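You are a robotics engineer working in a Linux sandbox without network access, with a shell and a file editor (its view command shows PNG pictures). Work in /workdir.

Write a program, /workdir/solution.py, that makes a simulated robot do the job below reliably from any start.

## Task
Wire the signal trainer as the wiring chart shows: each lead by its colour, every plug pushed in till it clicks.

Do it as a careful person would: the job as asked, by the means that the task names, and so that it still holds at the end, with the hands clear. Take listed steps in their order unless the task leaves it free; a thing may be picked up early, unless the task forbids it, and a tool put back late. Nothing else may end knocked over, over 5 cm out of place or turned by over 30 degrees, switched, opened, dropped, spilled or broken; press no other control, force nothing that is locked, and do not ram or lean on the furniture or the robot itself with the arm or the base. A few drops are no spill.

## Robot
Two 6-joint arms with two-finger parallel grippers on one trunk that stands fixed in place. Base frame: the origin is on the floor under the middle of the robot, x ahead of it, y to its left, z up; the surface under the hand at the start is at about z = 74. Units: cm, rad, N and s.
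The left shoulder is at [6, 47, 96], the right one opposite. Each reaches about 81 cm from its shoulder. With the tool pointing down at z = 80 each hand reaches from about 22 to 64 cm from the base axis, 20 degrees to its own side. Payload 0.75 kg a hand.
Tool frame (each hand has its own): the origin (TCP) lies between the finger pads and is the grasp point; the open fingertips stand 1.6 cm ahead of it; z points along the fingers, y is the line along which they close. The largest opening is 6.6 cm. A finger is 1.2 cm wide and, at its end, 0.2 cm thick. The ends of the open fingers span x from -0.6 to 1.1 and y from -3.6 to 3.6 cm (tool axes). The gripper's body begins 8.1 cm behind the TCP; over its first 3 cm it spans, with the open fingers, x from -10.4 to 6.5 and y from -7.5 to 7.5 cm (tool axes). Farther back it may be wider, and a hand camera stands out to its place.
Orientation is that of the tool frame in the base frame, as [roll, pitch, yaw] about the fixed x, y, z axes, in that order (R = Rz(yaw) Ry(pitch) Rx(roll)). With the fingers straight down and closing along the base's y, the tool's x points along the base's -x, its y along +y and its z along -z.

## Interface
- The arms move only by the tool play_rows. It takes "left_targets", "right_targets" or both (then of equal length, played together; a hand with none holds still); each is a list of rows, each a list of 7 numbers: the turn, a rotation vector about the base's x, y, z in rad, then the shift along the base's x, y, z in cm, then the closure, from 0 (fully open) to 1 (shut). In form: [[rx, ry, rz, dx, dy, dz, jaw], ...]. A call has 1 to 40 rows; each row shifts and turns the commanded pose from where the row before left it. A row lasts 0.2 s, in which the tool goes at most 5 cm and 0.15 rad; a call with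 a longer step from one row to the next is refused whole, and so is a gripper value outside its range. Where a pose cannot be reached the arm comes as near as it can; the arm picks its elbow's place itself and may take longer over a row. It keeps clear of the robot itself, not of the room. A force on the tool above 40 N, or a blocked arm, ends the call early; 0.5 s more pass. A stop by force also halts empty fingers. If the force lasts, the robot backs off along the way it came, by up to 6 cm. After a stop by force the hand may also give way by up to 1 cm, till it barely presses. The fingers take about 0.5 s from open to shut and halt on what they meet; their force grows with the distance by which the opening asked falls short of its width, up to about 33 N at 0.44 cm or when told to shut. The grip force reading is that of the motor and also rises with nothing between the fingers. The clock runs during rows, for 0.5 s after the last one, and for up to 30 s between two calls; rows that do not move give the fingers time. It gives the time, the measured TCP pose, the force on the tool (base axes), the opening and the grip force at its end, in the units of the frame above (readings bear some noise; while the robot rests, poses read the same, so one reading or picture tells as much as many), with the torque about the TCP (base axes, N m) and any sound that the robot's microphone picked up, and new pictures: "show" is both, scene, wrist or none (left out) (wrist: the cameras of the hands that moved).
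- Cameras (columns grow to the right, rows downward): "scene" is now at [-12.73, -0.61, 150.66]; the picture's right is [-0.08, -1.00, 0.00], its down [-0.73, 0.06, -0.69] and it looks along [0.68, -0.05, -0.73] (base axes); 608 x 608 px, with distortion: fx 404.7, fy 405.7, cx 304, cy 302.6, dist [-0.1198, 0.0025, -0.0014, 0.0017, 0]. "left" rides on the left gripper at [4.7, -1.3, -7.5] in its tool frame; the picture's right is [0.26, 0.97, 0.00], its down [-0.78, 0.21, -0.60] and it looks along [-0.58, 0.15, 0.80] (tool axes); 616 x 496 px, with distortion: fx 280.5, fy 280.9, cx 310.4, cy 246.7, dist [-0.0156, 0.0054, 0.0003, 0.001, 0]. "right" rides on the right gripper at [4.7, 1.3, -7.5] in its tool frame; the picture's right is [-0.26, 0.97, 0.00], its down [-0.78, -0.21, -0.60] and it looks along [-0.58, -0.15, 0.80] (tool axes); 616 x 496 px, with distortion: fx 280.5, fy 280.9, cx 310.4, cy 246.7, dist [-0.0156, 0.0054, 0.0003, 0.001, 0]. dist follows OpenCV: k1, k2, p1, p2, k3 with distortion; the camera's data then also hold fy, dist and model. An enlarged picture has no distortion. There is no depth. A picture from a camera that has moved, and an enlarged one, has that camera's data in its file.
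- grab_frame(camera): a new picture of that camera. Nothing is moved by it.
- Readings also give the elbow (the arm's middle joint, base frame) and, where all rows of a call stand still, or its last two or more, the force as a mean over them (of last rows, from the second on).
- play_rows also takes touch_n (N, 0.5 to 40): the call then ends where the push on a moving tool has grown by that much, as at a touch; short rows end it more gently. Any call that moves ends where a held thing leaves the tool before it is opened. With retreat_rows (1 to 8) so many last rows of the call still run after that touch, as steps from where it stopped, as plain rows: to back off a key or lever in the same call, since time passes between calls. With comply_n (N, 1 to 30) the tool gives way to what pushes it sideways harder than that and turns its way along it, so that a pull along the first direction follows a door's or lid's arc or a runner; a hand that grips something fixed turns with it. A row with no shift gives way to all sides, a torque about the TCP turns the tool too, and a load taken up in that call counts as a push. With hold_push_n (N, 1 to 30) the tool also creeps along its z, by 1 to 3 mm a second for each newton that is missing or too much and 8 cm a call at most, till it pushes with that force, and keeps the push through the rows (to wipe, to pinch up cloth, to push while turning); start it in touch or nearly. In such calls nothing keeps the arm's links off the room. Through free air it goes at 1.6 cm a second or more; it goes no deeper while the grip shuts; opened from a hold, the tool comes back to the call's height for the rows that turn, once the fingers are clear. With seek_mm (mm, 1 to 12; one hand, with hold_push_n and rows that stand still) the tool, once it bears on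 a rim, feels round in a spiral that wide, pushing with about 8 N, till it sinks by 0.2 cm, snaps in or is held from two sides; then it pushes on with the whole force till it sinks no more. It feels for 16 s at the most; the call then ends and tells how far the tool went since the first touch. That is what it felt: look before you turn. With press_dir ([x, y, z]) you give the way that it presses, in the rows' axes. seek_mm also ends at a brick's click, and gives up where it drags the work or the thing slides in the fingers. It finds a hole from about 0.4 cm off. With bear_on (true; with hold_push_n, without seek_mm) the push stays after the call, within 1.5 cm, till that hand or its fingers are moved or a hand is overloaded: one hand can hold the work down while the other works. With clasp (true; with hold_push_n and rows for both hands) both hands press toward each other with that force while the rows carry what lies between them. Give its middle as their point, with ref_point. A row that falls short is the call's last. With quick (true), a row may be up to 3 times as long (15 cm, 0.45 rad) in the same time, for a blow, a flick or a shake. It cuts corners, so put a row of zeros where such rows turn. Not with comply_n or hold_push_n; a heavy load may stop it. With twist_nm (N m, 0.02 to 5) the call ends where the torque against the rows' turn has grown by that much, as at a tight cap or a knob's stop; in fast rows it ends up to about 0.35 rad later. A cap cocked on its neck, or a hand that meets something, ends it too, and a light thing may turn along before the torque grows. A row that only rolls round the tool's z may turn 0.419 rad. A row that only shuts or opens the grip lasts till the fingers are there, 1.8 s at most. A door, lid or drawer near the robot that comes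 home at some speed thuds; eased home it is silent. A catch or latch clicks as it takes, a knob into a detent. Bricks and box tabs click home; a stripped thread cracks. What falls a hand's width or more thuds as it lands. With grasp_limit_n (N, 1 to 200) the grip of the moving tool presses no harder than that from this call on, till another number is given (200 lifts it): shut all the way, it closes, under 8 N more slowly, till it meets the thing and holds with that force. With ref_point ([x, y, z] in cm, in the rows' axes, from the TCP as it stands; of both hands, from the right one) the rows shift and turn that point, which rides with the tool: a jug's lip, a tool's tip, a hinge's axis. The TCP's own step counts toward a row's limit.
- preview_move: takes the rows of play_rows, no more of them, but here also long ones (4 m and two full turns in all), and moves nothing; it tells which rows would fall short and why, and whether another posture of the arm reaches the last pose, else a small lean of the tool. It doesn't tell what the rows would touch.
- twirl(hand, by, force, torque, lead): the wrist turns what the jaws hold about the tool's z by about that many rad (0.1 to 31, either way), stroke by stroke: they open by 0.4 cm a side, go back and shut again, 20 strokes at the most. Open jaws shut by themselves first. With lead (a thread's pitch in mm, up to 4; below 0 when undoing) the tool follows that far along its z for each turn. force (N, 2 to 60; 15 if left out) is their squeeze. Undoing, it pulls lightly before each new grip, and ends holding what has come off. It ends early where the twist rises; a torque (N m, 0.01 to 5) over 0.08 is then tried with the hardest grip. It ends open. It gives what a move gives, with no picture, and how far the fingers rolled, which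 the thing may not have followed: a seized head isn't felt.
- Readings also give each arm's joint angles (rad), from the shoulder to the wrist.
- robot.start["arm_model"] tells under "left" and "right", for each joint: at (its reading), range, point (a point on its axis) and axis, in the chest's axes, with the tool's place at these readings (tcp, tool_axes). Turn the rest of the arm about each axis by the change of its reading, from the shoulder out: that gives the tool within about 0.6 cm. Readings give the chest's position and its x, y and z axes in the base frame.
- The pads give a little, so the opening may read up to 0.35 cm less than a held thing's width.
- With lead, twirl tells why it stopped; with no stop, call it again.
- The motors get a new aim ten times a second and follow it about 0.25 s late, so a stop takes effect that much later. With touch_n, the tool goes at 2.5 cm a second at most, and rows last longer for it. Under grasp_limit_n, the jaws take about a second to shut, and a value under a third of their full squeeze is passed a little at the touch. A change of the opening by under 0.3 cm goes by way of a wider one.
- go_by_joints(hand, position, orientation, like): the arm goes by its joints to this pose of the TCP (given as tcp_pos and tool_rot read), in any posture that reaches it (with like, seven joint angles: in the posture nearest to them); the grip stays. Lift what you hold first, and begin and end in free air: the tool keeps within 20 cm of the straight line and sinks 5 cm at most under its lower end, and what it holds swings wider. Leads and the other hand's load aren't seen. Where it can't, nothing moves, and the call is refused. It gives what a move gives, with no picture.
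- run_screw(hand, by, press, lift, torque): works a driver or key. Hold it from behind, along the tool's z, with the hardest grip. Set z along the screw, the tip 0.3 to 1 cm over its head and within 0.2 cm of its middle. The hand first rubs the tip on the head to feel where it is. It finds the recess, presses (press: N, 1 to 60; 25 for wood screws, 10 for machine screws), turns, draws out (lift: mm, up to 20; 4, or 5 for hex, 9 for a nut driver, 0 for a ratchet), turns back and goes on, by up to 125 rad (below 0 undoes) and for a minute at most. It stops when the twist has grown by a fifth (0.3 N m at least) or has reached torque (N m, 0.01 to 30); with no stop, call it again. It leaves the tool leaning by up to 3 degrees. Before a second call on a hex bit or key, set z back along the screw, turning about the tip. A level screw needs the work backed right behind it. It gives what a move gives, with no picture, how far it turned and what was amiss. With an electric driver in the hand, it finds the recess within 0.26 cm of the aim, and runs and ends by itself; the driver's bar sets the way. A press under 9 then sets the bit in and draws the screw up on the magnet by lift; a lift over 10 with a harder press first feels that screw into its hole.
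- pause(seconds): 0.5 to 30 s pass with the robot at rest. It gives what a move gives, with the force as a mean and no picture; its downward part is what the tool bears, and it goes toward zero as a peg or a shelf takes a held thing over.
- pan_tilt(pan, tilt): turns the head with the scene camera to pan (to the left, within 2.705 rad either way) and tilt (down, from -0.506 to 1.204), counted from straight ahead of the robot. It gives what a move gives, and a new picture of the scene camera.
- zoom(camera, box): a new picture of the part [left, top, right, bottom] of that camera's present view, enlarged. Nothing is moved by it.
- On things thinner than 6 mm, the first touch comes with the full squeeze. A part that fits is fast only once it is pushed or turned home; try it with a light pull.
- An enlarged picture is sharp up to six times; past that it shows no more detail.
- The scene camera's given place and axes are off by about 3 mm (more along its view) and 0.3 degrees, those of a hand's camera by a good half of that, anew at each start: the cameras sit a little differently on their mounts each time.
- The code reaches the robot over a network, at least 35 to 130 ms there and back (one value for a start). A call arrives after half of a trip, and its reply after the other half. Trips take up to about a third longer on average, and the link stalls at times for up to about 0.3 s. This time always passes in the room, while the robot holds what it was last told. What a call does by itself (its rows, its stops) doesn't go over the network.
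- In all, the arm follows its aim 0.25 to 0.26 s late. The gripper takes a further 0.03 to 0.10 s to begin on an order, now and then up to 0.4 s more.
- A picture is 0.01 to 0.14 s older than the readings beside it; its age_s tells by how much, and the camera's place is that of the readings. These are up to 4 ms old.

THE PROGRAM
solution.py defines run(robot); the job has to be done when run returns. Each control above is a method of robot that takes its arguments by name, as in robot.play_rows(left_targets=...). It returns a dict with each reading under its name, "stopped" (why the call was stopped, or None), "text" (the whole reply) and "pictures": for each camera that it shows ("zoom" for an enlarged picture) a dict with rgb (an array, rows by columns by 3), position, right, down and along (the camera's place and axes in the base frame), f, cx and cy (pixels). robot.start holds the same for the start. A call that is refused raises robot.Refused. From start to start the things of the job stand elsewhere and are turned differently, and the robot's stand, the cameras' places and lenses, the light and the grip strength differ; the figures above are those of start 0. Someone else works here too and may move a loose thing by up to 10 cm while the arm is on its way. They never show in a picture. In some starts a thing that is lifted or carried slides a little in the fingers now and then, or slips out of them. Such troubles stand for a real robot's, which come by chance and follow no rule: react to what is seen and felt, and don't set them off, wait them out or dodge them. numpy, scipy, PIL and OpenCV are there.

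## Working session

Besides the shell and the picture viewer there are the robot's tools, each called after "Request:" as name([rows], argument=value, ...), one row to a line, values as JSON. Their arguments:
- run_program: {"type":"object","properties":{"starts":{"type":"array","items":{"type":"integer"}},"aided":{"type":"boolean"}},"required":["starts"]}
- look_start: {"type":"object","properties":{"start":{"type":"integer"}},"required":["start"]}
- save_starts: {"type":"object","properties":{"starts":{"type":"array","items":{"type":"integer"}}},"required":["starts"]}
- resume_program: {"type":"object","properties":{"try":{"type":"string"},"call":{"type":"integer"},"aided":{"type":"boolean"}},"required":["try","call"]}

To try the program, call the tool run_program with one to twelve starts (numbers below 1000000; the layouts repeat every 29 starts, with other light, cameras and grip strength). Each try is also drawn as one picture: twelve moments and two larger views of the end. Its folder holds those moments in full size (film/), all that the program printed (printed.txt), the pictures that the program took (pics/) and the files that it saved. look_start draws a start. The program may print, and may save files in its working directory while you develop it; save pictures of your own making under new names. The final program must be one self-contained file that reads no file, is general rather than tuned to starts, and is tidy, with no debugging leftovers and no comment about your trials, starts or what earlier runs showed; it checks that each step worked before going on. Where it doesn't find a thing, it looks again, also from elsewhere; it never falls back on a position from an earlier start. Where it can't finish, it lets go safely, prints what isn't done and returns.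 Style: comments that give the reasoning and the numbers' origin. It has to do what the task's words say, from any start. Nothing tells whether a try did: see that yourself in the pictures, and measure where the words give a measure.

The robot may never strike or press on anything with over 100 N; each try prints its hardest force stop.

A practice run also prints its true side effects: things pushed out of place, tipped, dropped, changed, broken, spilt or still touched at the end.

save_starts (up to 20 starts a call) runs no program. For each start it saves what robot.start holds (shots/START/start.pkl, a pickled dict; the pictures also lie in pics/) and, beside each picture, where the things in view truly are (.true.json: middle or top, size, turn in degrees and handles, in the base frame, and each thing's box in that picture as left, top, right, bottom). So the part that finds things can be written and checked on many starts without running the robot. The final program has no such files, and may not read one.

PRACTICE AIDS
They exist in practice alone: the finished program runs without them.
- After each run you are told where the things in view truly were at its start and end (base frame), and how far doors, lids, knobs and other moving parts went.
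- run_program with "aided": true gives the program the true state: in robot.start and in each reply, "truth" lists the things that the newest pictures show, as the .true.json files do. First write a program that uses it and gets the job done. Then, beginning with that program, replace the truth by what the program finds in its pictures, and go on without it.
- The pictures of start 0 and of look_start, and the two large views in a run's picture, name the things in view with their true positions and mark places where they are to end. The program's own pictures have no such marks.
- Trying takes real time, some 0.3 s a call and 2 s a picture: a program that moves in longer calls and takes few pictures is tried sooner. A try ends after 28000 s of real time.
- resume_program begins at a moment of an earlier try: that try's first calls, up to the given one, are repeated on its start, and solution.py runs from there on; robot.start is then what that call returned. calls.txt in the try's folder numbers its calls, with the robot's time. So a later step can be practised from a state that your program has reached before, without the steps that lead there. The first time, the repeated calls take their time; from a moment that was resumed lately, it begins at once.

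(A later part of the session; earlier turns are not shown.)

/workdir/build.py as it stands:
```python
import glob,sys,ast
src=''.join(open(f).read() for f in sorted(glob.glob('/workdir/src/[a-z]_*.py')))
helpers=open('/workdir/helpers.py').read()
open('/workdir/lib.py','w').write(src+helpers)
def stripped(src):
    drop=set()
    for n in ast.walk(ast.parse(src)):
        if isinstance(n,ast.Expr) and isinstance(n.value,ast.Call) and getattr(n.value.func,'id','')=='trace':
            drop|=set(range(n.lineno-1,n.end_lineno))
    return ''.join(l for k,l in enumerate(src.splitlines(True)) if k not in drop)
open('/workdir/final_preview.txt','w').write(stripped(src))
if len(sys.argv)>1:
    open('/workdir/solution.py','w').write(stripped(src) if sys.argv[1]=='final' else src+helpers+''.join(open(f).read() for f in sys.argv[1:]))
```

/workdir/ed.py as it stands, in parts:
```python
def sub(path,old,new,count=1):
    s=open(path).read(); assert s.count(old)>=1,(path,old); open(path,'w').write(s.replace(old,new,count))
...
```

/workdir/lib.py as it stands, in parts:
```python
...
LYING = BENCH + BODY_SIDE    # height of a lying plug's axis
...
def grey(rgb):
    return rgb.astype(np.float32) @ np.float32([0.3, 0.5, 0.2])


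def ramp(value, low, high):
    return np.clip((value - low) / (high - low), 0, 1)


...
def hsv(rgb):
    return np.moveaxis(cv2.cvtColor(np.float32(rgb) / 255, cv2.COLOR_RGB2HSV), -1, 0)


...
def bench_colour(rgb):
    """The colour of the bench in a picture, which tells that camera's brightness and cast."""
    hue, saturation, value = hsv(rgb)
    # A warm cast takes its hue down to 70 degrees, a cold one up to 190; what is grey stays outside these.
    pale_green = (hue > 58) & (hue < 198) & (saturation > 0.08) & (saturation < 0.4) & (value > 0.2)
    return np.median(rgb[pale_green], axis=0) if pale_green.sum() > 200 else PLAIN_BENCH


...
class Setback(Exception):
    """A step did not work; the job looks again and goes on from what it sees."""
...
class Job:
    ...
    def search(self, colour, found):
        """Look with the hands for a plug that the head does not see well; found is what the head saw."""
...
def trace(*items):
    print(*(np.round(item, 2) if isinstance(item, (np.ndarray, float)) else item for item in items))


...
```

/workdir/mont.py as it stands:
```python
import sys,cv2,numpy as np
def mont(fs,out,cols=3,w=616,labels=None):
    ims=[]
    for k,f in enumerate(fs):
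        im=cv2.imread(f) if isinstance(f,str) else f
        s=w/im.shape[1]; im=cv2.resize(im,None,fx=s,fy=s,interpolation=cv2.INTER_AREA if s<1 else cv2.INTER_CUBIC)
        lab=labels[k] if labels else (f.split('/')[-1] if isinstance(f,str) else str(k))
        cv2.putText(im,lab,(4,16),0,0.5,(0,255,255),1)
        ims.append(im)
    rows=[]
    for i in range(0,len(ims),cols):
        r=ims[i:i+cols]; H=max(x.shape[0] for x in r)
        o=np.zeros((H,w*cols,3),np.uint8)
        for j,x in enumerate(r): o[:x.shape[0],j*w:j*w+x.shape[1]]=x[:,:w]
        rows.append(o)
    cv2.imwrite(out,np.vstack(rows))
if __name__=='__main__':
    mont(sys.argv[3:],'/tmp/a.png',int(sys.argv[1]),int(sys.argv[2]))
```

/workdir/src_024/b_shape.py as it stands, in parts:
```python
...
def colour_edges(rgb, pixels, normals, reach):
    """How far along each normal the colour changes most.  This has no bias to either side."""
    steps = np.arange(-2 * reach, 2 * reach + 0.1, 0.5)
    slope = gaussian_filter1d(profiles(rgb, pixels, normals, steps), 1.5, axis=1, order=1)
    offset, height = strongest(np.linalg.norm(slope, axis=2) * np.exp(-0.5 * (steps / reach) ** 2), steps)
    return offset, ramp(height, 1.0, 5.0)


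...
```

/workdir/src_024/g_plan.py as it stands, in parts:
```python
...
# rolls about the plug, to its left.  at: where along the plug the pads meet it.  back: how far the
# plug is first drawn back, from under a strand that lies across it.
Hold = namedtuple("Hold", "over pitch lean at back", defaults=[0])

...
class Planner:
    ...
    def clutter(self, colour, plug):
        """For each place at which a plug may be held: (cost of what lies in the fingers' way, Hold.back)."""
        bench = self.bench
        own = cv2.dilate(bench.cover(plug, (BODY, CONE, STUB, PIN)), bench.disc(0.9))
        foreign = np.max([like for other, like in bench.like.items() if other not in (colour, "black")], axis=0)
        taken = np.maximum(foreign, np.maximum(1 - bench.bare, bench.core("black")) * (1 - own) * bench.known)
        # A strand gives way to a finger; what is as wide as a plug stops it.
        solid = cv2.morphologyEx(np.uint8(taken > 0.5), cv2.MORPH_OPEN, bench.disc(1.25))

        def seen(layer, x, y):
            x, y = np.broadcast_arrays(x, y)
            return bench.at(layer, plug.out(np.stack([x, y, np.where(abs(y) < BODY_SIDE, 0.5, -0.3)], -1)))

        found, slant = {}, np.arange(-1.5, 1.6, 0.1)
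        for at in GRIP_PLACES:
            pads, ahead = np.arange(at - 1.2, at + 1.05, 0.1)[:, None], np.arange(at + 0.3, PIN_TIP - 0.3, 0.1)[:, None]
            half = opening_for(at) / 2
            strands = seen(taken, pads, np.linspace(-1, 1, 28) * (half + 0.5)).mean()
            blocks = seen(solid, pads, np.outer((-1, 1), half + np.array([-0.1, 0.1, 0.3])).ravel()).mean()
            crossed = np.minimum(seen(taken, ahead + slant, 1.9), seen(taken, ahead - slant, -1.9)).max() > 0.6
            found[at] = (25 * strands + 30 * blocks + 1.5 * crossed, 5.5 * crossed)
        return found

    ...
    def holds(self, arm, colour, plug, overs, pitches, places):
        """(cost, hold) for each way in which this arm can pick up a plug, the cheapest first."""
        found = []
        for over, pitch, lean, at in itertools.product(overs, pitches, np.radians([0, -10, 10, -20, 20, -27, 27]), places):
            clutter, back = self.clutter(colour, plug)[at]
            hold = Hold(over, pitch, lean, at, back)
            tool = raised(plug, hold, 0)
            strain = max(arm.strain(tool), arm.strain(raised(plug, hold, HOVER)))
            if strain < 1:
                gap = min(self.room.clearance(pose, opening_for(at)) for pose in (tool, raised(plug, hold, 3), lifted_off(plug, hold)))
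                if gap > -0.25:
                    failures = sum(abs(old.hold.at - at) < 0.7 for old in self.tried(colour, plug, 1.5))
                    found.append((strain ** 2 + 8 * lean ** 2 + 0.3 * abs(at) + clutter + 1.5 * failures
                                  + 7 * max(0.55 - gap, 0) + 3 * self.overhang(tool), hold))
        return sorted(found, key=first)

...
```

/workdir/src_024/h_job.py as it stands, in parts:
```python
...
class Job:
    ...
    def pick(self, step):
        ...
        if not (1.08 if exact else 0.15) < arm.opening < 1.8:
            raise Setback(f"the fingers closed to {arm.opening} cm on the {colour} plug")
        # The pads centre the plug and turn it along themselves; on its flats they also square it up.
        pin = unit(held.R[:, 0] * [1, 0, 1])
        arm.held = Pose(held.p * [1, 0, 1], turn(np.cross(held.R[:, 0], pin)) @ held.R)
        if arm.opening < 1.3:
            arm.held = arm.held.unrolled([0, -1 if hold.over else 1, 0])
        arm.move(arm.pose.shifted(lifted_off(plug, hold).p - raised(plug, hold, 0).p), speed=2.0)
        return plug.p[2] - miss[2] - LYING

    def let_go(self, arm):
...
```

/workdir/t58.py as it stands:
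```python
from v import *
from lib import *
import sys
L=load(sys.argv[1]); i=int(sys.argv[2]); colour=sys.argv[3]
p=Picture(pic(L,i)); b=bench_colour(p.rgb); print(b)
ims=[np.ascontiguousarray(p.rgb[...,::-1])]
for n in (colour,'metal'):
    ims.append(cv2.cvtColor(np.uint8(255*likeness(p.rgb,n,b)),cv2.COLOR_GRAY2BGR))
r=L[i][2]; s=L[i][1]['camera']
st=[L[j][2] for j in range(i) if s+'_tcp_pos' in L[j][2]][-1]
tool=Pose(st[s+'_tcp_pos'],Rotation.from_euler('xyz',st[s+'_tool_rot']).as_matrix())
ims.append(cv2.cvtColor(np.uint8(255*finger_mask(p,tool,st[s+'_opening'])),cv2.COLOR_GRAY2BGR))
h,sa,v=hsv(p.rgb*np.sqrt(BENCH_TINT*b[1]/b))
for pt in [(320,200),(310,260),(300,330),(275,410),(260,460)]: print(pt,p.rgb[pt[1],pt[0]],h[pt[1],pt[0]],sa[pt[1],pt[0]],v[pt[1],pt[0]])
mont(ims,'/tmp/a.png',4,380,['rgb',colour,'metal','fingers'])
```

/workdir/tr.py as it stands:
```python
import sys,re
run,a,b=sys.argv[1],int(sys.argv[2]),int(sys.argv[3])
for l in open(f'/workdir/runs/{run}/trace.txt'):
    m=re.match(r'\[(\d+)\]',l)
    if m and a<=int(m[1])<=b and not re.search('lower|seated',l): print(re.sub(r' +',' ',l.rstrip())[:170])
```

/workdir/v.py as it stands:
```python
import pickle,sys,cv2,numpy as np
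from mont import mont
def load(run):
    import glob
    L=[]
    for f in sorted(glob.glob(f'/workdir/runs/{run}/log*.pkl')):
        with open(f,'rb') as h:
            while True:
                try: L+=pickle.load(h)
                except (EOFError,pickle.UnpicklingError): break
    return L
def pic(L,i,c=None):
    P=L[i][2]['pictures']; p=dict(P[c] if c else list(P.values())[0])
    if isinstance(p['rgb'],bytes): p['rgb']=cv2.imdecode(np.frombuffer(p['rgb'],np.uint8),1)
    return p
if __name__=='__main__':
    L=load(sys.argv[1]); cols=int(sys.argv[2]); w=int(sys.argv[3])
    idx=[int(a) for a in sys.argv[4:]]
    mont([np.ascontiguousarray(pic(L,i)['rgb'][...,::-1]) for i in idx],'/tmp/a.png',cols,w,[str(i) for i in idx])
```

```bash
cd /workdir && sleep 100; cat /tmp/o3.txt | tail -3; for a in 024_start149:warm 024_start152:cold 024_start171:dark; do r=${a%:*}; echo == $a; tail -6 /tmp/replay_${r}_${a#*:}.txt | cut -c1-150; done; echo; python3 tr.py 024_start152 50 56; python3 tr.py 024_start171 88 93; python3 tr.py 024_start149 546 551; grep -n "hover fit" /tmp/replay_024_start281_bright.txt | awk '$NF<0.6'
```

```text
warm 024_start339 end of 548 worst shift diff 2.075 173s 'All leads are wired.\n' min refit 0.46 hover 0.85 labels 0.7151812
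cold 024_start149 diverged at 377 zoom of 556 worst shift diff 0.888 126s '' min refit 0.5 hover 0.8 labels 0.99368006
done
== 024_start149:warm
[543]   ask [-0.05  0.    0.14  4.  ] [0.12 0.05 0.19] [-11.2   4.8   2.5] 
[544]   ask [-0.05  0.    0.06  4.  ] [0.16 0.03 0.16] [-9.6  2.7  3.3] 
[545]   ask [-0.05  0.   -0.02  4.  ] [0.18 0.02 0.11] [-6.9  2.   1.1] 
[546]   ask [0.6  0.02 0.11 3.  ] [0.2  0.02 0.11] [-6.2  1.7  1.5] 
[547]   ask [0.2  0.02 0.11 0.  ] [ 0.64 -0.03  0.12] [-12.7   7.1   1.3] 
[547]   missed [ 0.64 -0.03  0.12]
== 024_start152:cold
[47]   ask [-0.05  0.   -0.02  4.  ] [0.1  0.05 0.13] [-9.3  4.7  3.3] 
[48]   ask [-0.05  0.   -0.1   4.  ] [ 0.15 -0.01  0.09] [-9.7  6.1  2.9] 
[49]   ask [-0.05  0.   -0.18  4.  ] [ 0.18 -0.01  0.09] [-10.2   3.9   2.5] 
[50]   ask [ 0.6  -0.01  0.09  3.  ] [ 0.22 -0.02  0.1 ] [-6.3  0.9  3.1] 
[51]   ask [ 0.22 -0.01  0.09  0.  ] [ 0.63 -0.06  0.11] [-13.8   9.9   2. ] 
[51]   missed [ 0.63 -0.06  0.11]
== 024_start171:dark
[84] PLAN Direct black [ 28.75 -26.38  74.65] -60.0 right [1.   0.49 0.17 0.   0.  ] cost 0.53 9 0.17
[84]   travel right [ 29.91 -24.89  84.57] [-4.08]
[86]   hover fit [ 29.97 -26.33  74.52] [ -0.1  -0.1 -55.2] 0.97
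[88]   refit [-0.46 -0.31 -0.32 -0.96 -5.6   1.35] [ -1.2  -5.7 -53.7] 0.24
[88] SETBACK the black plug does not show where it should
[90]   travel right [ 30. -42. 100.] [0.24 0.24 0.46 0.46 0.6  0.6 ]

[50] ask [-0.05 0. -0.26 4. ] [ 0.21 -0.02 0.14] [-6.3 0.9 3.1]
[51] ask [ 0.6 -0.02 0.14 3. ] [ 0.61 -0.07 0.14] [-13.8 9.9 2. ]
[52] ask [ 0.9 -0.02 0.14 3. ] [ 0.73 -0.06 0.1 ] [-15.3 11.3 4.3]
[53] ask [ 1.2 -0.02 0.14 8. ] [ 1.21 -0.11 0.13] [-15.8 6.6 4. ] snap
[54] ask [ 1.21 -0.02 0.14 0. ] [ 1.24 -0.08 0.09] [-9.3 9.9 4.5] snap
[56] travel left [ 30. 42. 100.] [-3.18]
[88] refit [-0.52 -0.29 -0.13 -0.82 -6.45 1.17] [ -1. -7.1 -53.9] 0.47
[546] ask [-0.05 0. -0.1 4. ] [0.19 0.01 0.14] [-6.2 1.7 1.5]
[547] ask [0.6 0.01 0.14 3. ] [ 0.63 -0.03 0.14] [-12.7 7.1 1.3]
[548] ask [0.9 0.01 0.14 3. ] [ 0.75 -0.03 0.14] [-15.9 7.7 2.9]
[549] ask [1.2 0.01 0.14 8. ] [ 1.36 -0.09 0.12] [-22.6 8.7 2.9] snap
[550] ask [1.36 0.01 0.14 0. ] [ 1.33 -0.05 0.12] [-4.5 3.9 3.2] snap
283:[340]   hover fit [ 31.55 -30.97  74.54] [   0.3    0.2 -172.2] 0.34
```

```bash
cd /workdir && sed -i 's/^for pt in.*$//' t58.py && python3 t58.py 024_start171 88 black
```

```text
[ 83. 101.  84.]Traceback (most recent call last):
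  File "/workdir/t58.py", line 13, in <module>
    h,sa,v=hsv(p.rgb*np.sqrt(BENCH_TINT*b[1]/b))
                             ^^^^^^^^^^
NameError: name 'BENCH_TINT' is not defined
```

View /tmp/a.png

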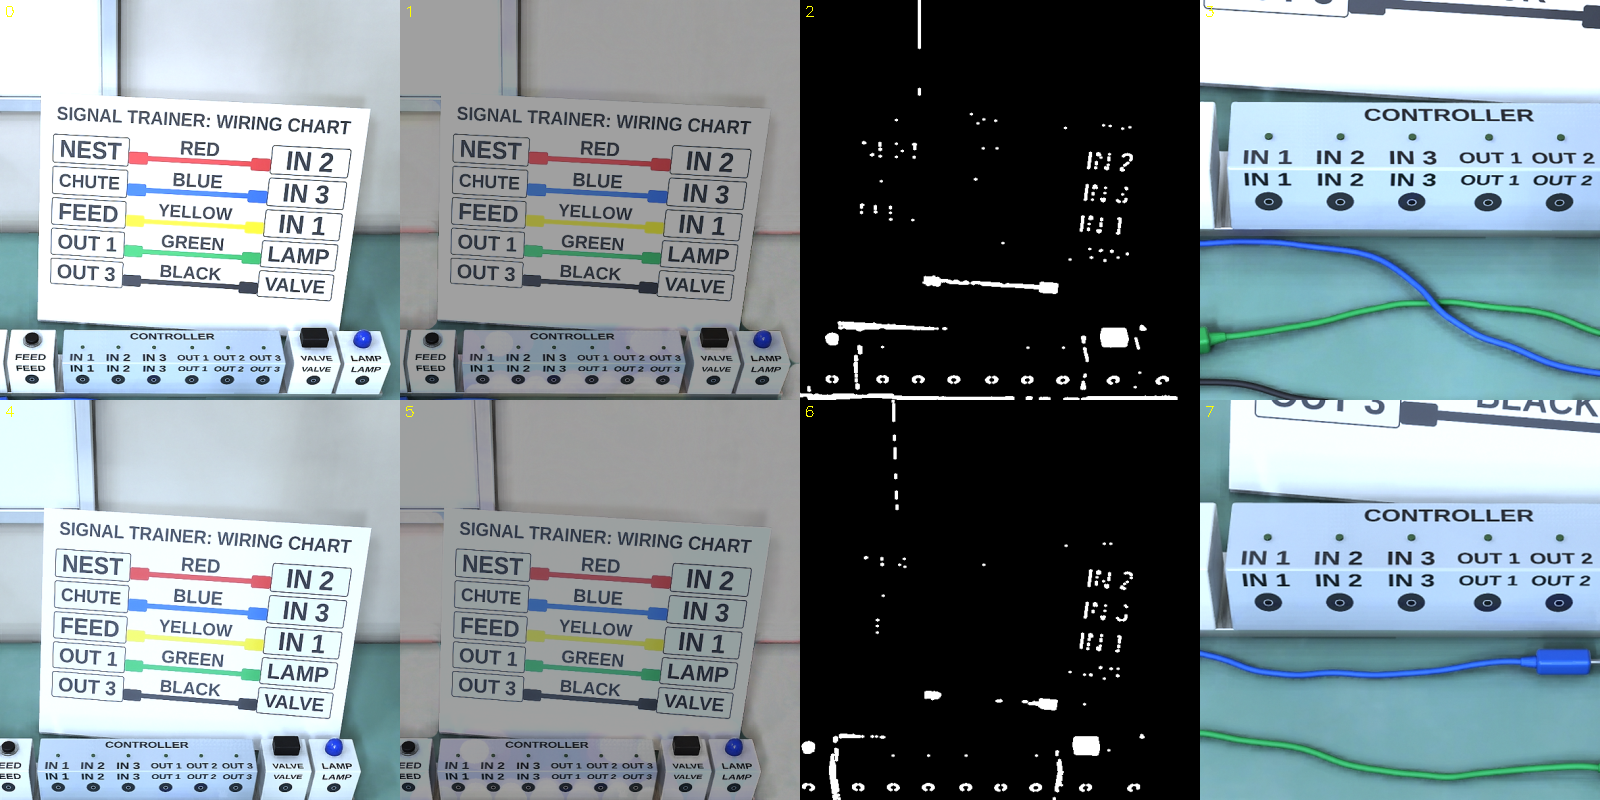

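```bash
cd /workdir && sed -i '/BENCH_TINT/d' t58.py && python3 t58.py 024_start171 88 black
```

```text
[ 83. 101.  84.]
```

View /tmp/a.png

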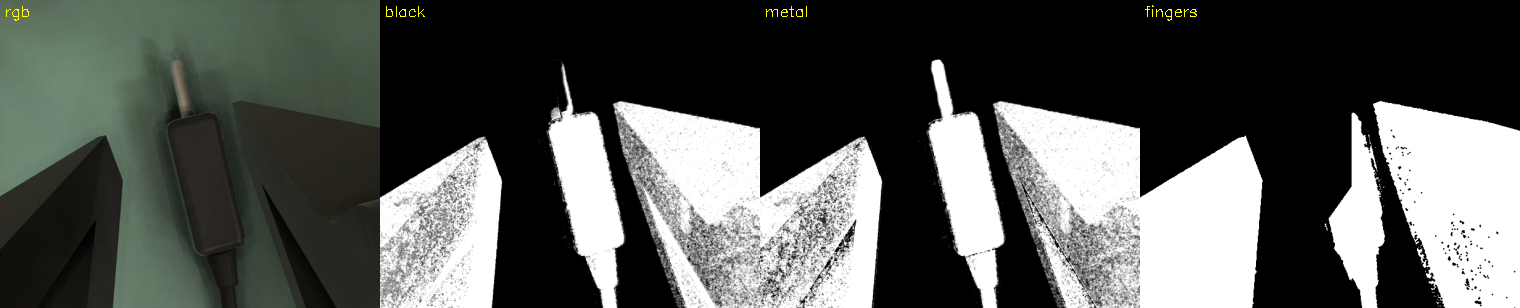

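```bash
cd /workdir && python3 - <<'E'
from ed import *
sub('src/b_shape.py','return offset, ramp(height, 1.0, 5.0)','return offset, ramp(height / rgb.mean(), 0.012, 0.06)')
E
python3 build.py; python3 - <<'E'
import glob,re
for r in sorted(glob.glob('/workdir/runs/01[89]_*')+glob.glob('/workdir/runs/02[014]_*')):
    T=open(r+'/trace.txt').read().split('PLAN ')[1:]
    for t in T:
        head=t.splitlines()[0]; g=re.search(r'gripped ([\d.]+)',t); c=re.search(r'cost ([\d.]+)',head)
        hold=re.findall(r'\[([^\]]*)\]',head)[1].split()
        if head.startswith('Relay') and g and c and (float(c[1])>5 or float(g[1])>1.3) or g and float(g[1])>1.3:
            print(r[14:],re.search(r'\[(\d+)\]',t[len(head):])[1],head.split()[:2],'hold',hold,'cost',c[1],'grip',g[1],'SETBACK' if 'SETBACK' in t else '','POP' if 'pop' in t else '')
E
```

```text
018_start44 164 ['Relay', 'green'] hold ['0.', '0.', '0.', '0.9'] cost 2.42 grip 1.61  
018_start44 340 ['Direct', 'red'] hold ['1.', '0.49', '0.', '-0.6'] cost 1.68 grip 1.31  
018_start45 11 ['Direct', 'blue'] hold ['1.', '0.49', '-0.35', '0.'] cost 6.66 grip 1.39  
018_start48 96 ['Relay', 'green'] hold ['0.', '0.', '-0.35', '-2.7'] cost 5.09 grip 0.56  
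018_start48 336 ['Direct', 'yellow'] hold ['1.', '0.49', '-0.35', '0.'] cost 1.01 grip 1.39  
018_start48 427 ['Relay', 'red'] hold ['1.', '0.49', '0.17', '0.'] cost 5.12 grip 1.23  
018_start49 452 ['Relay', 'black'] hold ['1.', '0.', '0.', '-0.9'] cost 3.86 grip 1.69  
018_start49 476 ['Direct', 'black'] hold ['1.', '0.49', '0.', '0.'] cost 0.27 grip 1.68  
018_start52 294 ['Direct', 'black'] hold ['1.', '0.49', '0.35', '0.'] cost 1.1 grip 1.38  
018_start52 373 ['Direct', 'yellow'] hold ['1.', '0.49', '-0.35', '0.'] cost 1.01 grip 1.32  
018_start53 133 ['Direct', 'green'] hold ['1.', '0.49', '0.35', '0.'] cost 1.58 grip 1.43  
018_start53 278 ['Direct', 'black'] hold ['1.', '0.49', '0.35', '0.'] cost 2.28 grip 1.35  
018_start53 320 ['Direct', 'black'] hold ['1.', '0.49', '0.35', '0.'] cost 1.37 grip 1.37  
018_start55 120 ['Relay', 'blue'] hold ['1.', '0.', '0.35', '0.9'] cost 6.15 grip 1.37  
019_start61 11 ['Direct', 'blue'] hold ['1.', '0.49', '0.35', '0.', '0.'] cost 2.07 grip 1.39  
019_start65 11 ['Direct', 'blue'] hold ['1.', '0.49', '0.35', '0.', '0.'] cost 3.04 grip 1.39  
019_start71 11 ['Direct', 'blue'] hold ['1.', '0.49', '0.35', '0.', '0.'] cost 2.72 grip 1.33  
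019_start84 100 ['Relay', 'blue'] hold ['1.', '0.', '0.35', '0.9', '0.'] cost 5.31 grip 1.23  
019_start84 268 ['Direct', 'black'] hold ['1.', '0.49', '0.35', '0.', '0.'] cost 1.23 grip 1.34  
020_start101 18 ['Direct', 'blue'] hold ['1.', '0.49', '0.35', '-0.7', '0.'] cost 2.6 grip 1.4  
020_start103 592 ['Relay', 'red'] hold ['1.', '0.', '0.', '0.9', '0.'] cost 7.06 grip 1.2  
020_start106 36 ['Relay', 'green'] hold ['1.', '0.', '-0.35', '-2.7', '0.'] cost 5.08 grip 0.61  
020_start107 11 ['Relay', 'blue'] hold ['0.', '0.', '0.35', '0.', '0.'] cost 3.68 grip 1.35  
020_start115 11 ['Direct', 'green'] hold ['1.', '0.49', '-0.35', '0.', '0.'] cost 2.14 grip 1.31  
020_start115 148 ['Relay', 'blue'] hold ['0.', '-0.26', '0.35', '0.', '0.'] cost 3.12 grip 1.41  
020_start115 173 ['Direct', 'blue'] hold ['1.', '0.49', '0.', '0.', '0.'] cost 0.02 grip 1.6  
020_start115 410 ['Direct', 'yellow'] hold ['1.', '0.49', '0.35', '0.', '0.'] cost 5.14 grip 1.32 SETBACK 
020_start115 530 ['Relay', 'red'] hold ['0.', '0.26', '0.', '-0.7', '0.'] cost 5.92 grip 1.16  
021_start117 11 ['Direct', 'blue'] hold ['1.', '0.49', '0.35', '0.', '0.'] cost 2.92 grip 1.31  
021_start124 11 ['Direct', 'blue'] hold ['1.', '0.49', '0.35', '0.', '0.'] cost 1.83 grip 1.37  
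021_start142 11 ['Relay', 'blue'] hold ['1.', '0.', '0.35', '0.9', '0.'] cost 7.05 grip 1.37  
021_start142 293 ['Direct', 'black'] hold ['1.', '0.49', '0.35', '0.', '0.'] cost 1.25 grip 1.4  
021_start142 422 ['Relay', 'red'] hold ['0.', '0.49', '0.', '0.', '0.'] cost 5.14 grip 1.21  
021_start142 467 ['Relay', 'red'] hold ['1.', '0.49', '0.17', '0.9', '0.'] cost 7.23 grip 1.21  
021_start144 11 ['Direct', 'green'] hold ['1.', '0.49', '-0.35', '0.', '0.'] cost 2.12 grip 1.38  
024_start149 366 ['Direct', 'black'] hold ['1.', '0.49', '0.35', '0.', '0.'] cost 1.05 grip 1.34  
024_start153 11 ['Direct', 'blue'] hold ['1.', '0.49', '0.35', '0.', '0.'] cost 1.71 grip 1.38  
024_start159 11 ['Direct', 'blue'] hold ['1.', '0.49', '0.35', '0.', '0.'] cost 2.22 grip 1.39  
024_start171 11 ['Relay', 'blue'] hold ['1.', '0.', '0.35', '0.9', '0.'] cost 7.01 grip 1.35  
024_start171 482 ['Relay', 'red'] hold ['1.', '0.', '0.17', '0.', '0.'] cost 7.04 grip 1.21  
024_start310 287 ['Relay', 'green'] hold ['1.', '0.49', '0.', '0.', '0.'] cost 8.73 grip 1.37 SETBACK POP
```

```bash
cd /workdir && python3 - <<'E'
from ed import *
sub('src/g_plan.py','''# plug is first drawn back, from under a strand that lies across it.
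Hold = namedtuple("Hold", "over pitch lean at back", defaults=[0])''','''# plug is first drawn back, from under a strand that lies across it.  crowded: a strand lies by the pads.
Hold = namedtuple("Hold", "over pitch lean at back crowded", defaults=[0, False])''')
sub('src/g_plan.py','''(cost of what lies in the fingers' way, Hold.back)."""''','''the cost of what lies in the fingers' way, back, crowded."""''')
sub('src/g_plan.py','''1.5 * crossed, 5.5 * crossed)''','''1.5 * crossed, 5.5 * crossed, strands > 0.07)''')
sub('src/g_plan.py','''            clutter, back = self.clutter(colour, plug)[at]
            hold = Hold(over, pitch, lean, at, back)
''','''            clutter, *neighbours = self.clutter(colour, plug)[at]
            hold = Hold(over, pitch, lean, at, *neighbours)
''')
sub('src/h_job.py','''        return plug.p[2] - miss[2] - LYING
''','''        if hold.crowded and arm.opening > 1.3:      # carried far, it would pull that lead's plug out
            raise Setback(f"another lead may be in the fingers with the {colour} plug")
        return plug.p[2] - miss[2] - LYING
''')
E
python3 build.py; cat helpers.py; OMP_NUM_THREADS=1 timeout 570 python3 replay.py lib 024_start310 024_start171; grep -E "PLAN" /tmp/replay_024_start310.txt /tmp/replay_024_start171.txt | cut -c25-150
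```

```text
def trace(*items):
    print(*(np.round(item, 2) if isinstance(item, (np.ndarray, float)) else item for item in items))


def angles(pose):
    return np.degrees(Rotation.from_matrix(pose.R).as_euler("xyz")).round(1)


_next_step = Planner.next_step
def traced_step(self, *a):
    step = _next_step(self, *a)
    if step:
        trace("PLAN", type(step).__name__, step.colour, step.plug.p, angles(step.plug)[2], step.arm.side, np.array(step.hold), "cost", step.cost,
              *((step.socket, step.lean) if isinstance(step, Direct) else (step.place.p, angles(step.place)[2], step.hold_there.lean)))
        if isinstance(step, Direct) and step.track:
            trace("  track", *[tool.p.round(0) for tool in step.track], np.array([step.arm.strain(tool) for tool in step.track]))
    return step
Planner.next_step = traced_step
024_start310 end of 638 worst shift diff 34.347 308s 'Setback: another lead may be in the fingers with the green plug.\nWhile letting go, the left hand was stopped: stopped in row 13 (left hand): the arm was blocked (hand on something outside); the commanded pose is now the measured one.\nThe red plug has come out of its socket.\nAll leads are wired.\n'
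024_start171 end of 554 worst shift diff 0.419 263s 'All leads are wired.\n'
.txt:[11] PLAN Relay blue [53.   29.88 74.65] 90.0 left [1.   0.   0.35 0.   0.   0.  ] cost 3.16 [42.02 17.69 74.65] 34.1 0.0
.txt:[37] PLAN Direct blue [42.38 22.12 74.65] 90.0 left [1.   0.49 0.   0.   0.   0.  ] cost 0.92 5 0.26
.txt:[80] PLAN Relay blue [36.62 29.62 74.65] 60.0 left [ 0.   0.   0.  -3.5  0.   0. ] cost 2.48 [42.02 16.99 74.65] 34.1 0.0
.txt:[107] PLAN Direct blue [42.62 17.   74.65] 30.0 left [1.   0.49 0.   0.   0.   0.  ] cost 0.35 1 -0.17
.txt:[152] PLAN Direct red [37.5  26.75 74.65] 90.0 left [1.   0.49 0.   0.   0.   0.  ] cost 1.0 4 0.09
.txt:[197] PLAN Direct red [35.25 31.   74.65] 60.0 left [1.   0.49 0.   0.   0.   0.  ] cost 0.75 0 -0.26
.txt:[237] PLAN Direct green [43.   40.12 74.65] 100.0 left [1.   0.49 0.   0.   0.   0.  ] cost 10.21 6 0.35
.txt:[287] PLAN Relay green [41.62 29.   74.65] 50.0 left [1.   0.49 0.   0.   0.   1.  ] cost 8.73 [39.91 -6.4  74.65] -6.0 0
.txt:[312] PLAN Direct red [46.   37.38 74.65] 20.0 left [ 1.    0.49 -0.17  0.    0.    0.  ] cost 1.5 0 -0.26
.txt:[353] PLAN Relay green [37.   30.38 74.65] 60.0 left [1.   0.49 0.   0.   0.   0.  ] cost 3.27 [39.91 -6.4  74.65] -6.0 0
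.txt:[379] PLAN Direct green [40.5  -5.75 74.65] -20.0 right [1.   0.49 0.   0.   0.   0.  ] cost 0.41 10 0.09
.txt:[424] PLAN Relay yellow [ 32.25 -22.88  74.65] -80.0 right [1.   0.26 0.   0.   0.   0.  ] cost 2.9 [37.96  4.31 74.65] 5
.txt:[451] PLAN Direct yellow [38.75  3.62 74.65] 40.0 left [1.   0.49 0.17 0.   0.   0.  ] cost 0.74 3 0.0
.txt:[497] PLAN Direct yellow [40.25 33.38 74.65] 50.0 left [1.   0.49 0.   0.   0.   0.  ] cost 0.18 2 -0.09
.txt:[542] PLAN Direct black [32.5  -8.5  74.65] -70.0 right [ 1.    0.49 -0.17  0.    0.    0.  ] cost 1.81 8 -0.17
.txt:[593] PLAN Direct black [ 27.75 -11.75  74.65] -70.0 right [1.   0.49 0.17 0.   0.   0.  ] cost 0.46 9 0.0
.txt:[11] PLAN Relay blue [53.25 28.5  74.65] 80.0 left [1.   0.   0.35 0.9  0.   0.  ] cost 7.01 [43.31 24.97 74.65] 34.6 0.0
.txt:[37] PLAN Direct black [ 33.25 -21.12  74.65] -80.0 right [1.   0.49 0.   0.   0.   0.  ] cost 0.76 8 0.09
.txt:[84] PLAN Direct black [ 28.75 -26.38  74.65] -60.0 right [1.   0.49 0.17 0.   0.   0.  ] cost 0.53 9 0.17
.txt:[128] PLAN Direct blue [43.75 26.   74.65] 40.0 left [1.   0.49 0.   0.   0.   0.  ] cost 2.98 5 0.44
.txt:[175] PLAN Direct blue [36.5  29.62 74.65] 80.0 left [1.   0.49 0.   0.   0.   0.  ] cost 0.05 1 -0.09
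.txt:[222] PLAN Direct green [ 42.62 -24.88  74.65] -90.0 right [1.   0.49 0.   0.   5.5  0.  ] cost 2.28 6 -0.09
.txt:[269] PLAN Direct green [ 31.   -29.5   74.65] -70.0 right [1.   0.49 0.   0.   0.   0.  ] cost 0.6 10 0.26
.txt:[315] PLAN Direct yellow [30.88 28.88 74.65] 90.0 left [1.   0.49 0.   0.   0.   0.  ] cost 0.69 3 0.26
.txt:[363] PLAN Direct yellow [30.12 26.25 74.65] 70.0 left [1.   0.49 0.   0.   0.   0.  ] cost 0.07 2 0.09
.txt:[406] PLAN Direct red [ 48.   -38.    74.65] -60.0 right [1.   0.49 0.   0.   0.   0.  ] cost 9.48 4 -0.35
.txt:[454] PLAN Relay red [ 32.88 -24.25  74.65] -60.0 right [1.   0.49 0.   0.   0.   0.  ] cost 4.13 [41.37  6.22 74.65] 5.9
.txt:[482] PLAN Relay red [42.12  4.88 74.65] 10.0 left [1.   0.   0.17 0.   0.   1.  ] cost 7.04 [41.33 18.72 74.65] 34.6 0.0
.txt:[509] PLAN Direct red [41.5  18.75 74.65] 50.0 left [1.   0.49 0.   0.   0.   0.  ] cost 0.22 0 -0.17
```

Request:
save_starts(starts=[400,401,402,403,404,405,406,407,408,409,410,411,412,413,414,415,416,417,418,419])

```text
shots/400: start.pkl, pics/000_scene.true.json, pics/000_right.true.json, pics/000_left.true.json
shots/401: start.pkl, pics/000_scene.true.json, pics/000_right.true.json, pics/000_left.true.json
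shots/402: start.pkl, pics/000_scene.true.json, pics/000_right.true.json, pics/000_left.true.json
shots/403: start.pkl, pics/000_scene.true.json, pics/000_right.true.json, pics/000_left.true.json
shots/404: start.pkl, pics/000_scene.true.json, pics/000_right.true.json, pics/000_left.true.json
shots/405: start.pkl, pics/000_scene.true.json, pics/000_right.true.json, pics/000_left.true.json
shots/406: start.pkl, pics/000_scene.true.json, pics/000_right.true.json, pics/000_left.true.json
shots/407: start.pkl, pics/000_scene.true.json, pics/000_right.true.json, pics/000_left.true.json
shots/408: start.pkl, pics/000_scene.true.json, pics/000_right.true.json, pics/000_left.true.json
shots/409: start.pkl, pics/000_scene.true.json, pics/000_right.true.json, pics/000_left.true.json
shots/410: start.pkl, pics/000_scene.true.json, pics/000_right.true.json, pics/000_left.true.json
shots/411: start.pkl, pics/000_scene.true.json, pics/000_right.true.json, pics/000_left.true.json
shots/412: start.pkl, pics/000_scene.true.json, pics/000_right.true.json, pics/000_left.true.json
shots/413: start.pkl, pics/000_scene.true.json, pics/000_right.true.json, pics/000_left.true.json
shots/414: start.pkl, pics/000_scene.true.json, pics/000_right.true.json, pics/000_left.true.json
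shots/415: start.pkl, pics/000_scene.true.json, pics/000_right.true.json, pics/000_left.true.json
shots/416: start.pkl, pics/000_scene.true.json, pics/000_right.true.json, pics/000_left.true.json
shots/417: start.pkl, pics/000_scene.true.json, pics/000_right.true.json, pics/000_left.true.json
shots/418: start.pkl, pics/000_scene.true.json, pics/000_right.true.json, pics/000_left.true.json
shots/419: start.pkl, pics/000_scene.true.json, pics/000_right.true.json, pics/000_left.true.json
```

Request:
save_starts(starts=[420,421,422,423,424,425,426,427,428,429,430,431,432,433,434,435,436,437,438,439])

```text
shots/420: start.pkl, pics/000_scene.true.json, pics/000_right.true.json, pics/000_left.true.json
shots/421: start.pkl, pics/000_scene.true.json, pics/000_right.true.json, pics/000_left.true.json
shots/422: start.pkl, pics/000_scene.true.json, pics/000_right.true.json, pics/000_left.true.json
shots/423: start.pkl, pics/000_scene.true.json, pics/000_right.true.json, pics/000_left.true.json
shots/424: start.pkl, pics/000_scene.true.json, pics/000_right.true.json, pics/000_left.true.json
shots/425: start.pkl, pics/000_scene.true.json, pics/000_right.true.json, pics/000_left.true.json
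shots/426: start.pkl, pics/000_scene.true.json, pics/000_right.true.json, pics/000_left.true.json
shots/427: start.pkl, pics/000_scene.true.json, pics/000_right.true.json, pics/000_left.true.json
shots/428: start.pkl, pics/000_scene.true.json, pics/000_right.true.json, pics/000_left.true.json
shots/429: start.pkl, pics/000_scene.true.json, pics/000_right.true.json, pics/000_left.true.json
shots/430: start.pkl, pics/000_scene.true.json, pics/000_right.true.json, pics/000_left.true.json
shots/431: start.pkl, pics/000_scene.true.json, pics/000_right.true.json, pics/000_left.true.json
shots/432: start.pkl, pics/000_scene.true.json, pics/000_right.true.json, pics/000_left.true.json
shots/433: start.pkl, pics/000_scene.true.json, pics/000_right.true.json, pics/000_left.true.json
shots/434: start.pkl, pics/000_scene.true.json, pics/000_right.true.json, pics/000_left.true.json
shots/435: start.pkl, pics/000_scene.true.json, pics/000_right.true.json, pics/000_left.true.json
shots/436: start.pkl, pics/000_scene.true.json, pics/000_right.true.json, pics/000_left.true.json
shots/437: start.pkl, pics/000_scene.true.json, pics/000_right.true.json, pics/000_left.true.json
shots/438: start.pkl, pics/000_scene.true.json, pics/000_right.true.json, pics/000_left.true.json
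shots/439: start.pkl, pics/000_scene.true.json, pics/000_right.true.json, pics/000_left.true.json
```

```bash
cd /workdir && python3 - <<'E'
from v import *
from lib import *
rows=[]
for s in range(400,440):
    S=pickle.load(open(f'shots/{s}/start.pkl','rb')); r=[]
    for c in ('scene','left','right'):
        rgb=S['pictures'][c]['rgb']; b=bench_colour(rgb); h,sa,v=hsv(b[None,None]); g=grey(rgb)
        noise=np.median(abs(g-cv2.medianBlur(g,3)))
        r+=[float(h[0,0]),float(sa[0,0]),float(v[0,0])]
    rows.append([s]+r)
R=np.array(rows); np.set_printoptions(precision=2,suppress=True,linewidth=200)
pick=set()
for k in range(1,10):
    o=np.argsort(R[:,k]); print(('scene','left','right')[(k-1)//3],'hsv'[(k-1)%3],[(int(R[i,0]),round(R[i,k],2)) for i in (*o[:2],*o[-2:])])
E
```

```text
scene h [(418, np.float64(100.0)), (405, np.float64(108.75)), (425, np.float64(159.13)), (408, np.float64(166.45))]
scene s [(422, np.float64(0.17)), (402, np.float64(0.18)), (410, np.float64(0.24)), (408, np.float64(0.28))]
scene v [(427, np.float64(0.27)), (423, np.float64(0.29)), (425, np.float64(0.39)), (408, np.float64(0.43))]
left h [(418, np.float64(88.89)), (429, np.float64(92.73)), (431, np.float64(161.54)), (404, np.float64(162.0))]
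left s [(422, np.float64(0.16)), (402, np.float64(0.16)), (414, np.float64(0.24)), (426, np.float64(0.25))]
left v [(409, np.float64(0.29)), (430, np.float64(0.34)), (401, np.float64(0.51)), (437, np.float64(0.55))]
right h [(422, np.float64(94.74)), (418, np.float64(99.23)), (412, np.float64(156.0)), (428, np.float64(156.77))]
right s [(411, np.float64(0.16)), (434, np.float64(0.17)), (428, np.float64(0.24)), (435, np.float64(0.24))]
right v [(435, np.float64(0.34)), (404, np.float64(0.35)), (433, np.float64(0.55)), (417, np.float64(0.59))]
```

```bash
cd /workdir && python3 build.py && cat undef.py | head -30; python3 undef.py final_preview.txt; awk 'length>120' final_preview.txt | wc -l; awk 'length>120 {print FNR": "length": "$0}' final_preview.txt | cut -c1-190; wc final_preview.txt
```

```text
import ast,sys,builtins
src=open(sys.argv[1] if len(sys.argv)>1 else 'lib.py').read(); tree=ast.parse(src)
defined=set(dir(builtins)); used={}
for n in ast.walk(tree):
    if isinstance(n,(ast.FunctionDef,ast.ClassDef)): defined.add(n.name)
    elif isinstance(n,ast.arg): defined.add(n.arg)
    elif isinstance(n,ast.Name):
        if isinstance(n.ctx,ast.Store): defined.add(n.id)
        else: used.setdefault(n.id,n.lineno)
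    elif isinstance(n,ast.alias): defined.add((n.asname or n.name).split('.')[0])
    elif isinstance(n,ast.ExceptHandler) and n.name: defined.add(n.name)
print('undefined',{k:v for k,v in used.items() if k not in defined})
attrs={n.attr for n in ast.walk(tree) if isinstance(n,ast.Attribute)}
top=[]
for n in tree.body:
    if isinstance(n,(ast.FunctionDef,ast.ClassDef)): top.append(n.name)
    if isinstance(n,ast.ClassDef): top+=[m.name for m in n.body if isinstance(m,ast.FunctionDef) and not m.name.startswith('__')]
    if isinstance(n,ast.Assign): top+=[x.id for t in n.targets for x in ast.walk(t) if isinstance(x,ast.Name)]
    if isinstance(n,(ast.Import,ast.ImportFrom)): top+=[(a.asname or a.name) for a in n.names]
print('unused',[t for t in top if t not in used and t not in attrs])
print('long lines',[(i+1,len(l)) for i,l in enumerate(src.split('\n')) if len(l)>130])
undefined {}
unused []
long lines [(1125, 135), (1185, 132), (1201, 132)]
27
517: 127:         self.words = [cut_word(ink(self.flat(self.socket(index), self.grid(2.2, *self.LABEL, self.CELL)), 0.55 / self.CELL), 1)
582: 127:                 slopes = np.array([pattern(laid(seen, errors + nudge), blur, used) - now for nudge in 0.04 * np.eye(6)]) / 0.04
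723: 130:             fitted, share = fit_plug(picture, colour, pose.nudged([0, 0, 0, roll, 0, 0]), [*spread[:3], 0.2, *spread[4:]], hidden)
818: 122:         return Pose(state[f"{self.side}_tcp_pos"], Rotation.from_euler("xyz", state[f"{self.side}_tool_rot"]).as_matrix())
842: 124:                        forearm=forearm, stretch=stretch, bend=np.arccos(np.clip(tool @ forearm, -1, 1)), droop=tool @ under,
908: 130:             self.slack = np.where(abs(went) > 0.002, PLAY * np.sign(went), np.clip(self.slack + extra + last - went, -PLAY, PLAY))
1021: 123:         boxes += [([CONE_END - BODY_HALF - 1, face.places[k] - 0.8, -0.8], [0, face.places[k] + 0.8, 0.8]) for k in filled]
1119: 123:         for over, pitch, lean, at in itertools.product(overs, pitches, np.radians([0, -10, 10, -20, 20, -27, 27]), places):
1125: 135:                 gap = min(self.room.clearance(pose, opening_for(at)) for pose in (tool, raised(plug, hold, 3), lifted_off(plug, hold)))
1151: 130:         tools = [(level_pose(*place, swing * arm.outward).nudged([0, 0, 0, 0, -tip, 0]) @ tool_on_plug(PLUG_IN_HOLD), tip + swing)
1174: 130:             ways.append((cost, socket.out([[TRAIL - back, far, HANGING - SOCKET_HEIGHT], [TRAIL - back, side * bend, 6 + rest]])))
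1185: 132:         start = min((raised(plug, hold, 12).shifted(out * ahead) for out in (6, 3, 0)), key=lambda tool: max(arm.strain(tool), 0.7))
1187: 122:         return [start, self.aloft(arm, [np.clip(x, 34, 44), arm.outward * np.clip(arm.outward * y, 12, 36), HANGING + 6])]
1201: 132:                     yield Direct(cost + more, colour, plug, arm, hold, index, lean, track and self.drawing(arm, plug, hold) + track)
1215: 125:             strain = max(arm.strain(raised(plug.nudged([0, 0, 0, 0, 0, swing]), PLUG_IN_HOLD, 0)) for swing in (-0.35, 0.35))
1233: 123:             if step.arm.strain(tool) < 1 and self.room.clearance(tool, GRIP_OPENING) > 0.5 and place.p[0] > BENCH_EDGE + 5:
1248: 121:                     if strain < 1 and self.turns_short(arm, start, tool) and self.room.clearance(tool, GRIP_OPENING) > 1:
1249: 130:                         options.append(Relay(cost + more + strain ** 2 + 5 * lean ** 2 + abs(hold.pitch) + 3 * self.overhang(tool)
1250: 127:                                              + 0.03 * np.linalg.norm(place.p - plug.p), colour, plug, arm, hold, place, there))
1270: 122:                 over = any(ends[other] != colour and distances(clear[plug], stops[other]).min() < 1.0 for other in buried)
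1291: 124:             ends = list(itertools.permutations(sockets[colour])) if len(sockets[colour]) > 1 else [(*sockets[colour], None)]
1295: 122:                 least = min(map(first, self.socket_costs(colour, index, other)), default=np.inf) + extra - urgency(colour)
1299: 121:                     best, step = min([(best, step), *((total(option) + extra, option) for option in options)], key=first)
1401: 126:                         arm.move(arm.pose.shifted(UP * np.clip(BENCH + 5 - arm.pose.p[2], -3, 0)), opening=opening, speed=1.0)
1418: 122:         thirds = ([[0, reach * (middle + y), z] for y in (-0.35, 0.35) for z in (-3, 3)] for middle in (-2 / 3, 0, 2 / 3))
1419: 122:         face = Face(frame, reach, [self.link.zoom("scene", self.view.box_round(frame.out(third), 0)) for third in thirds])
1662: 121:         sockets = {colour: [index for index in pair if index not in self.filled] for colour, pair in self.wiring.items()}
 1736 11741 93410 final_preview.txt
```

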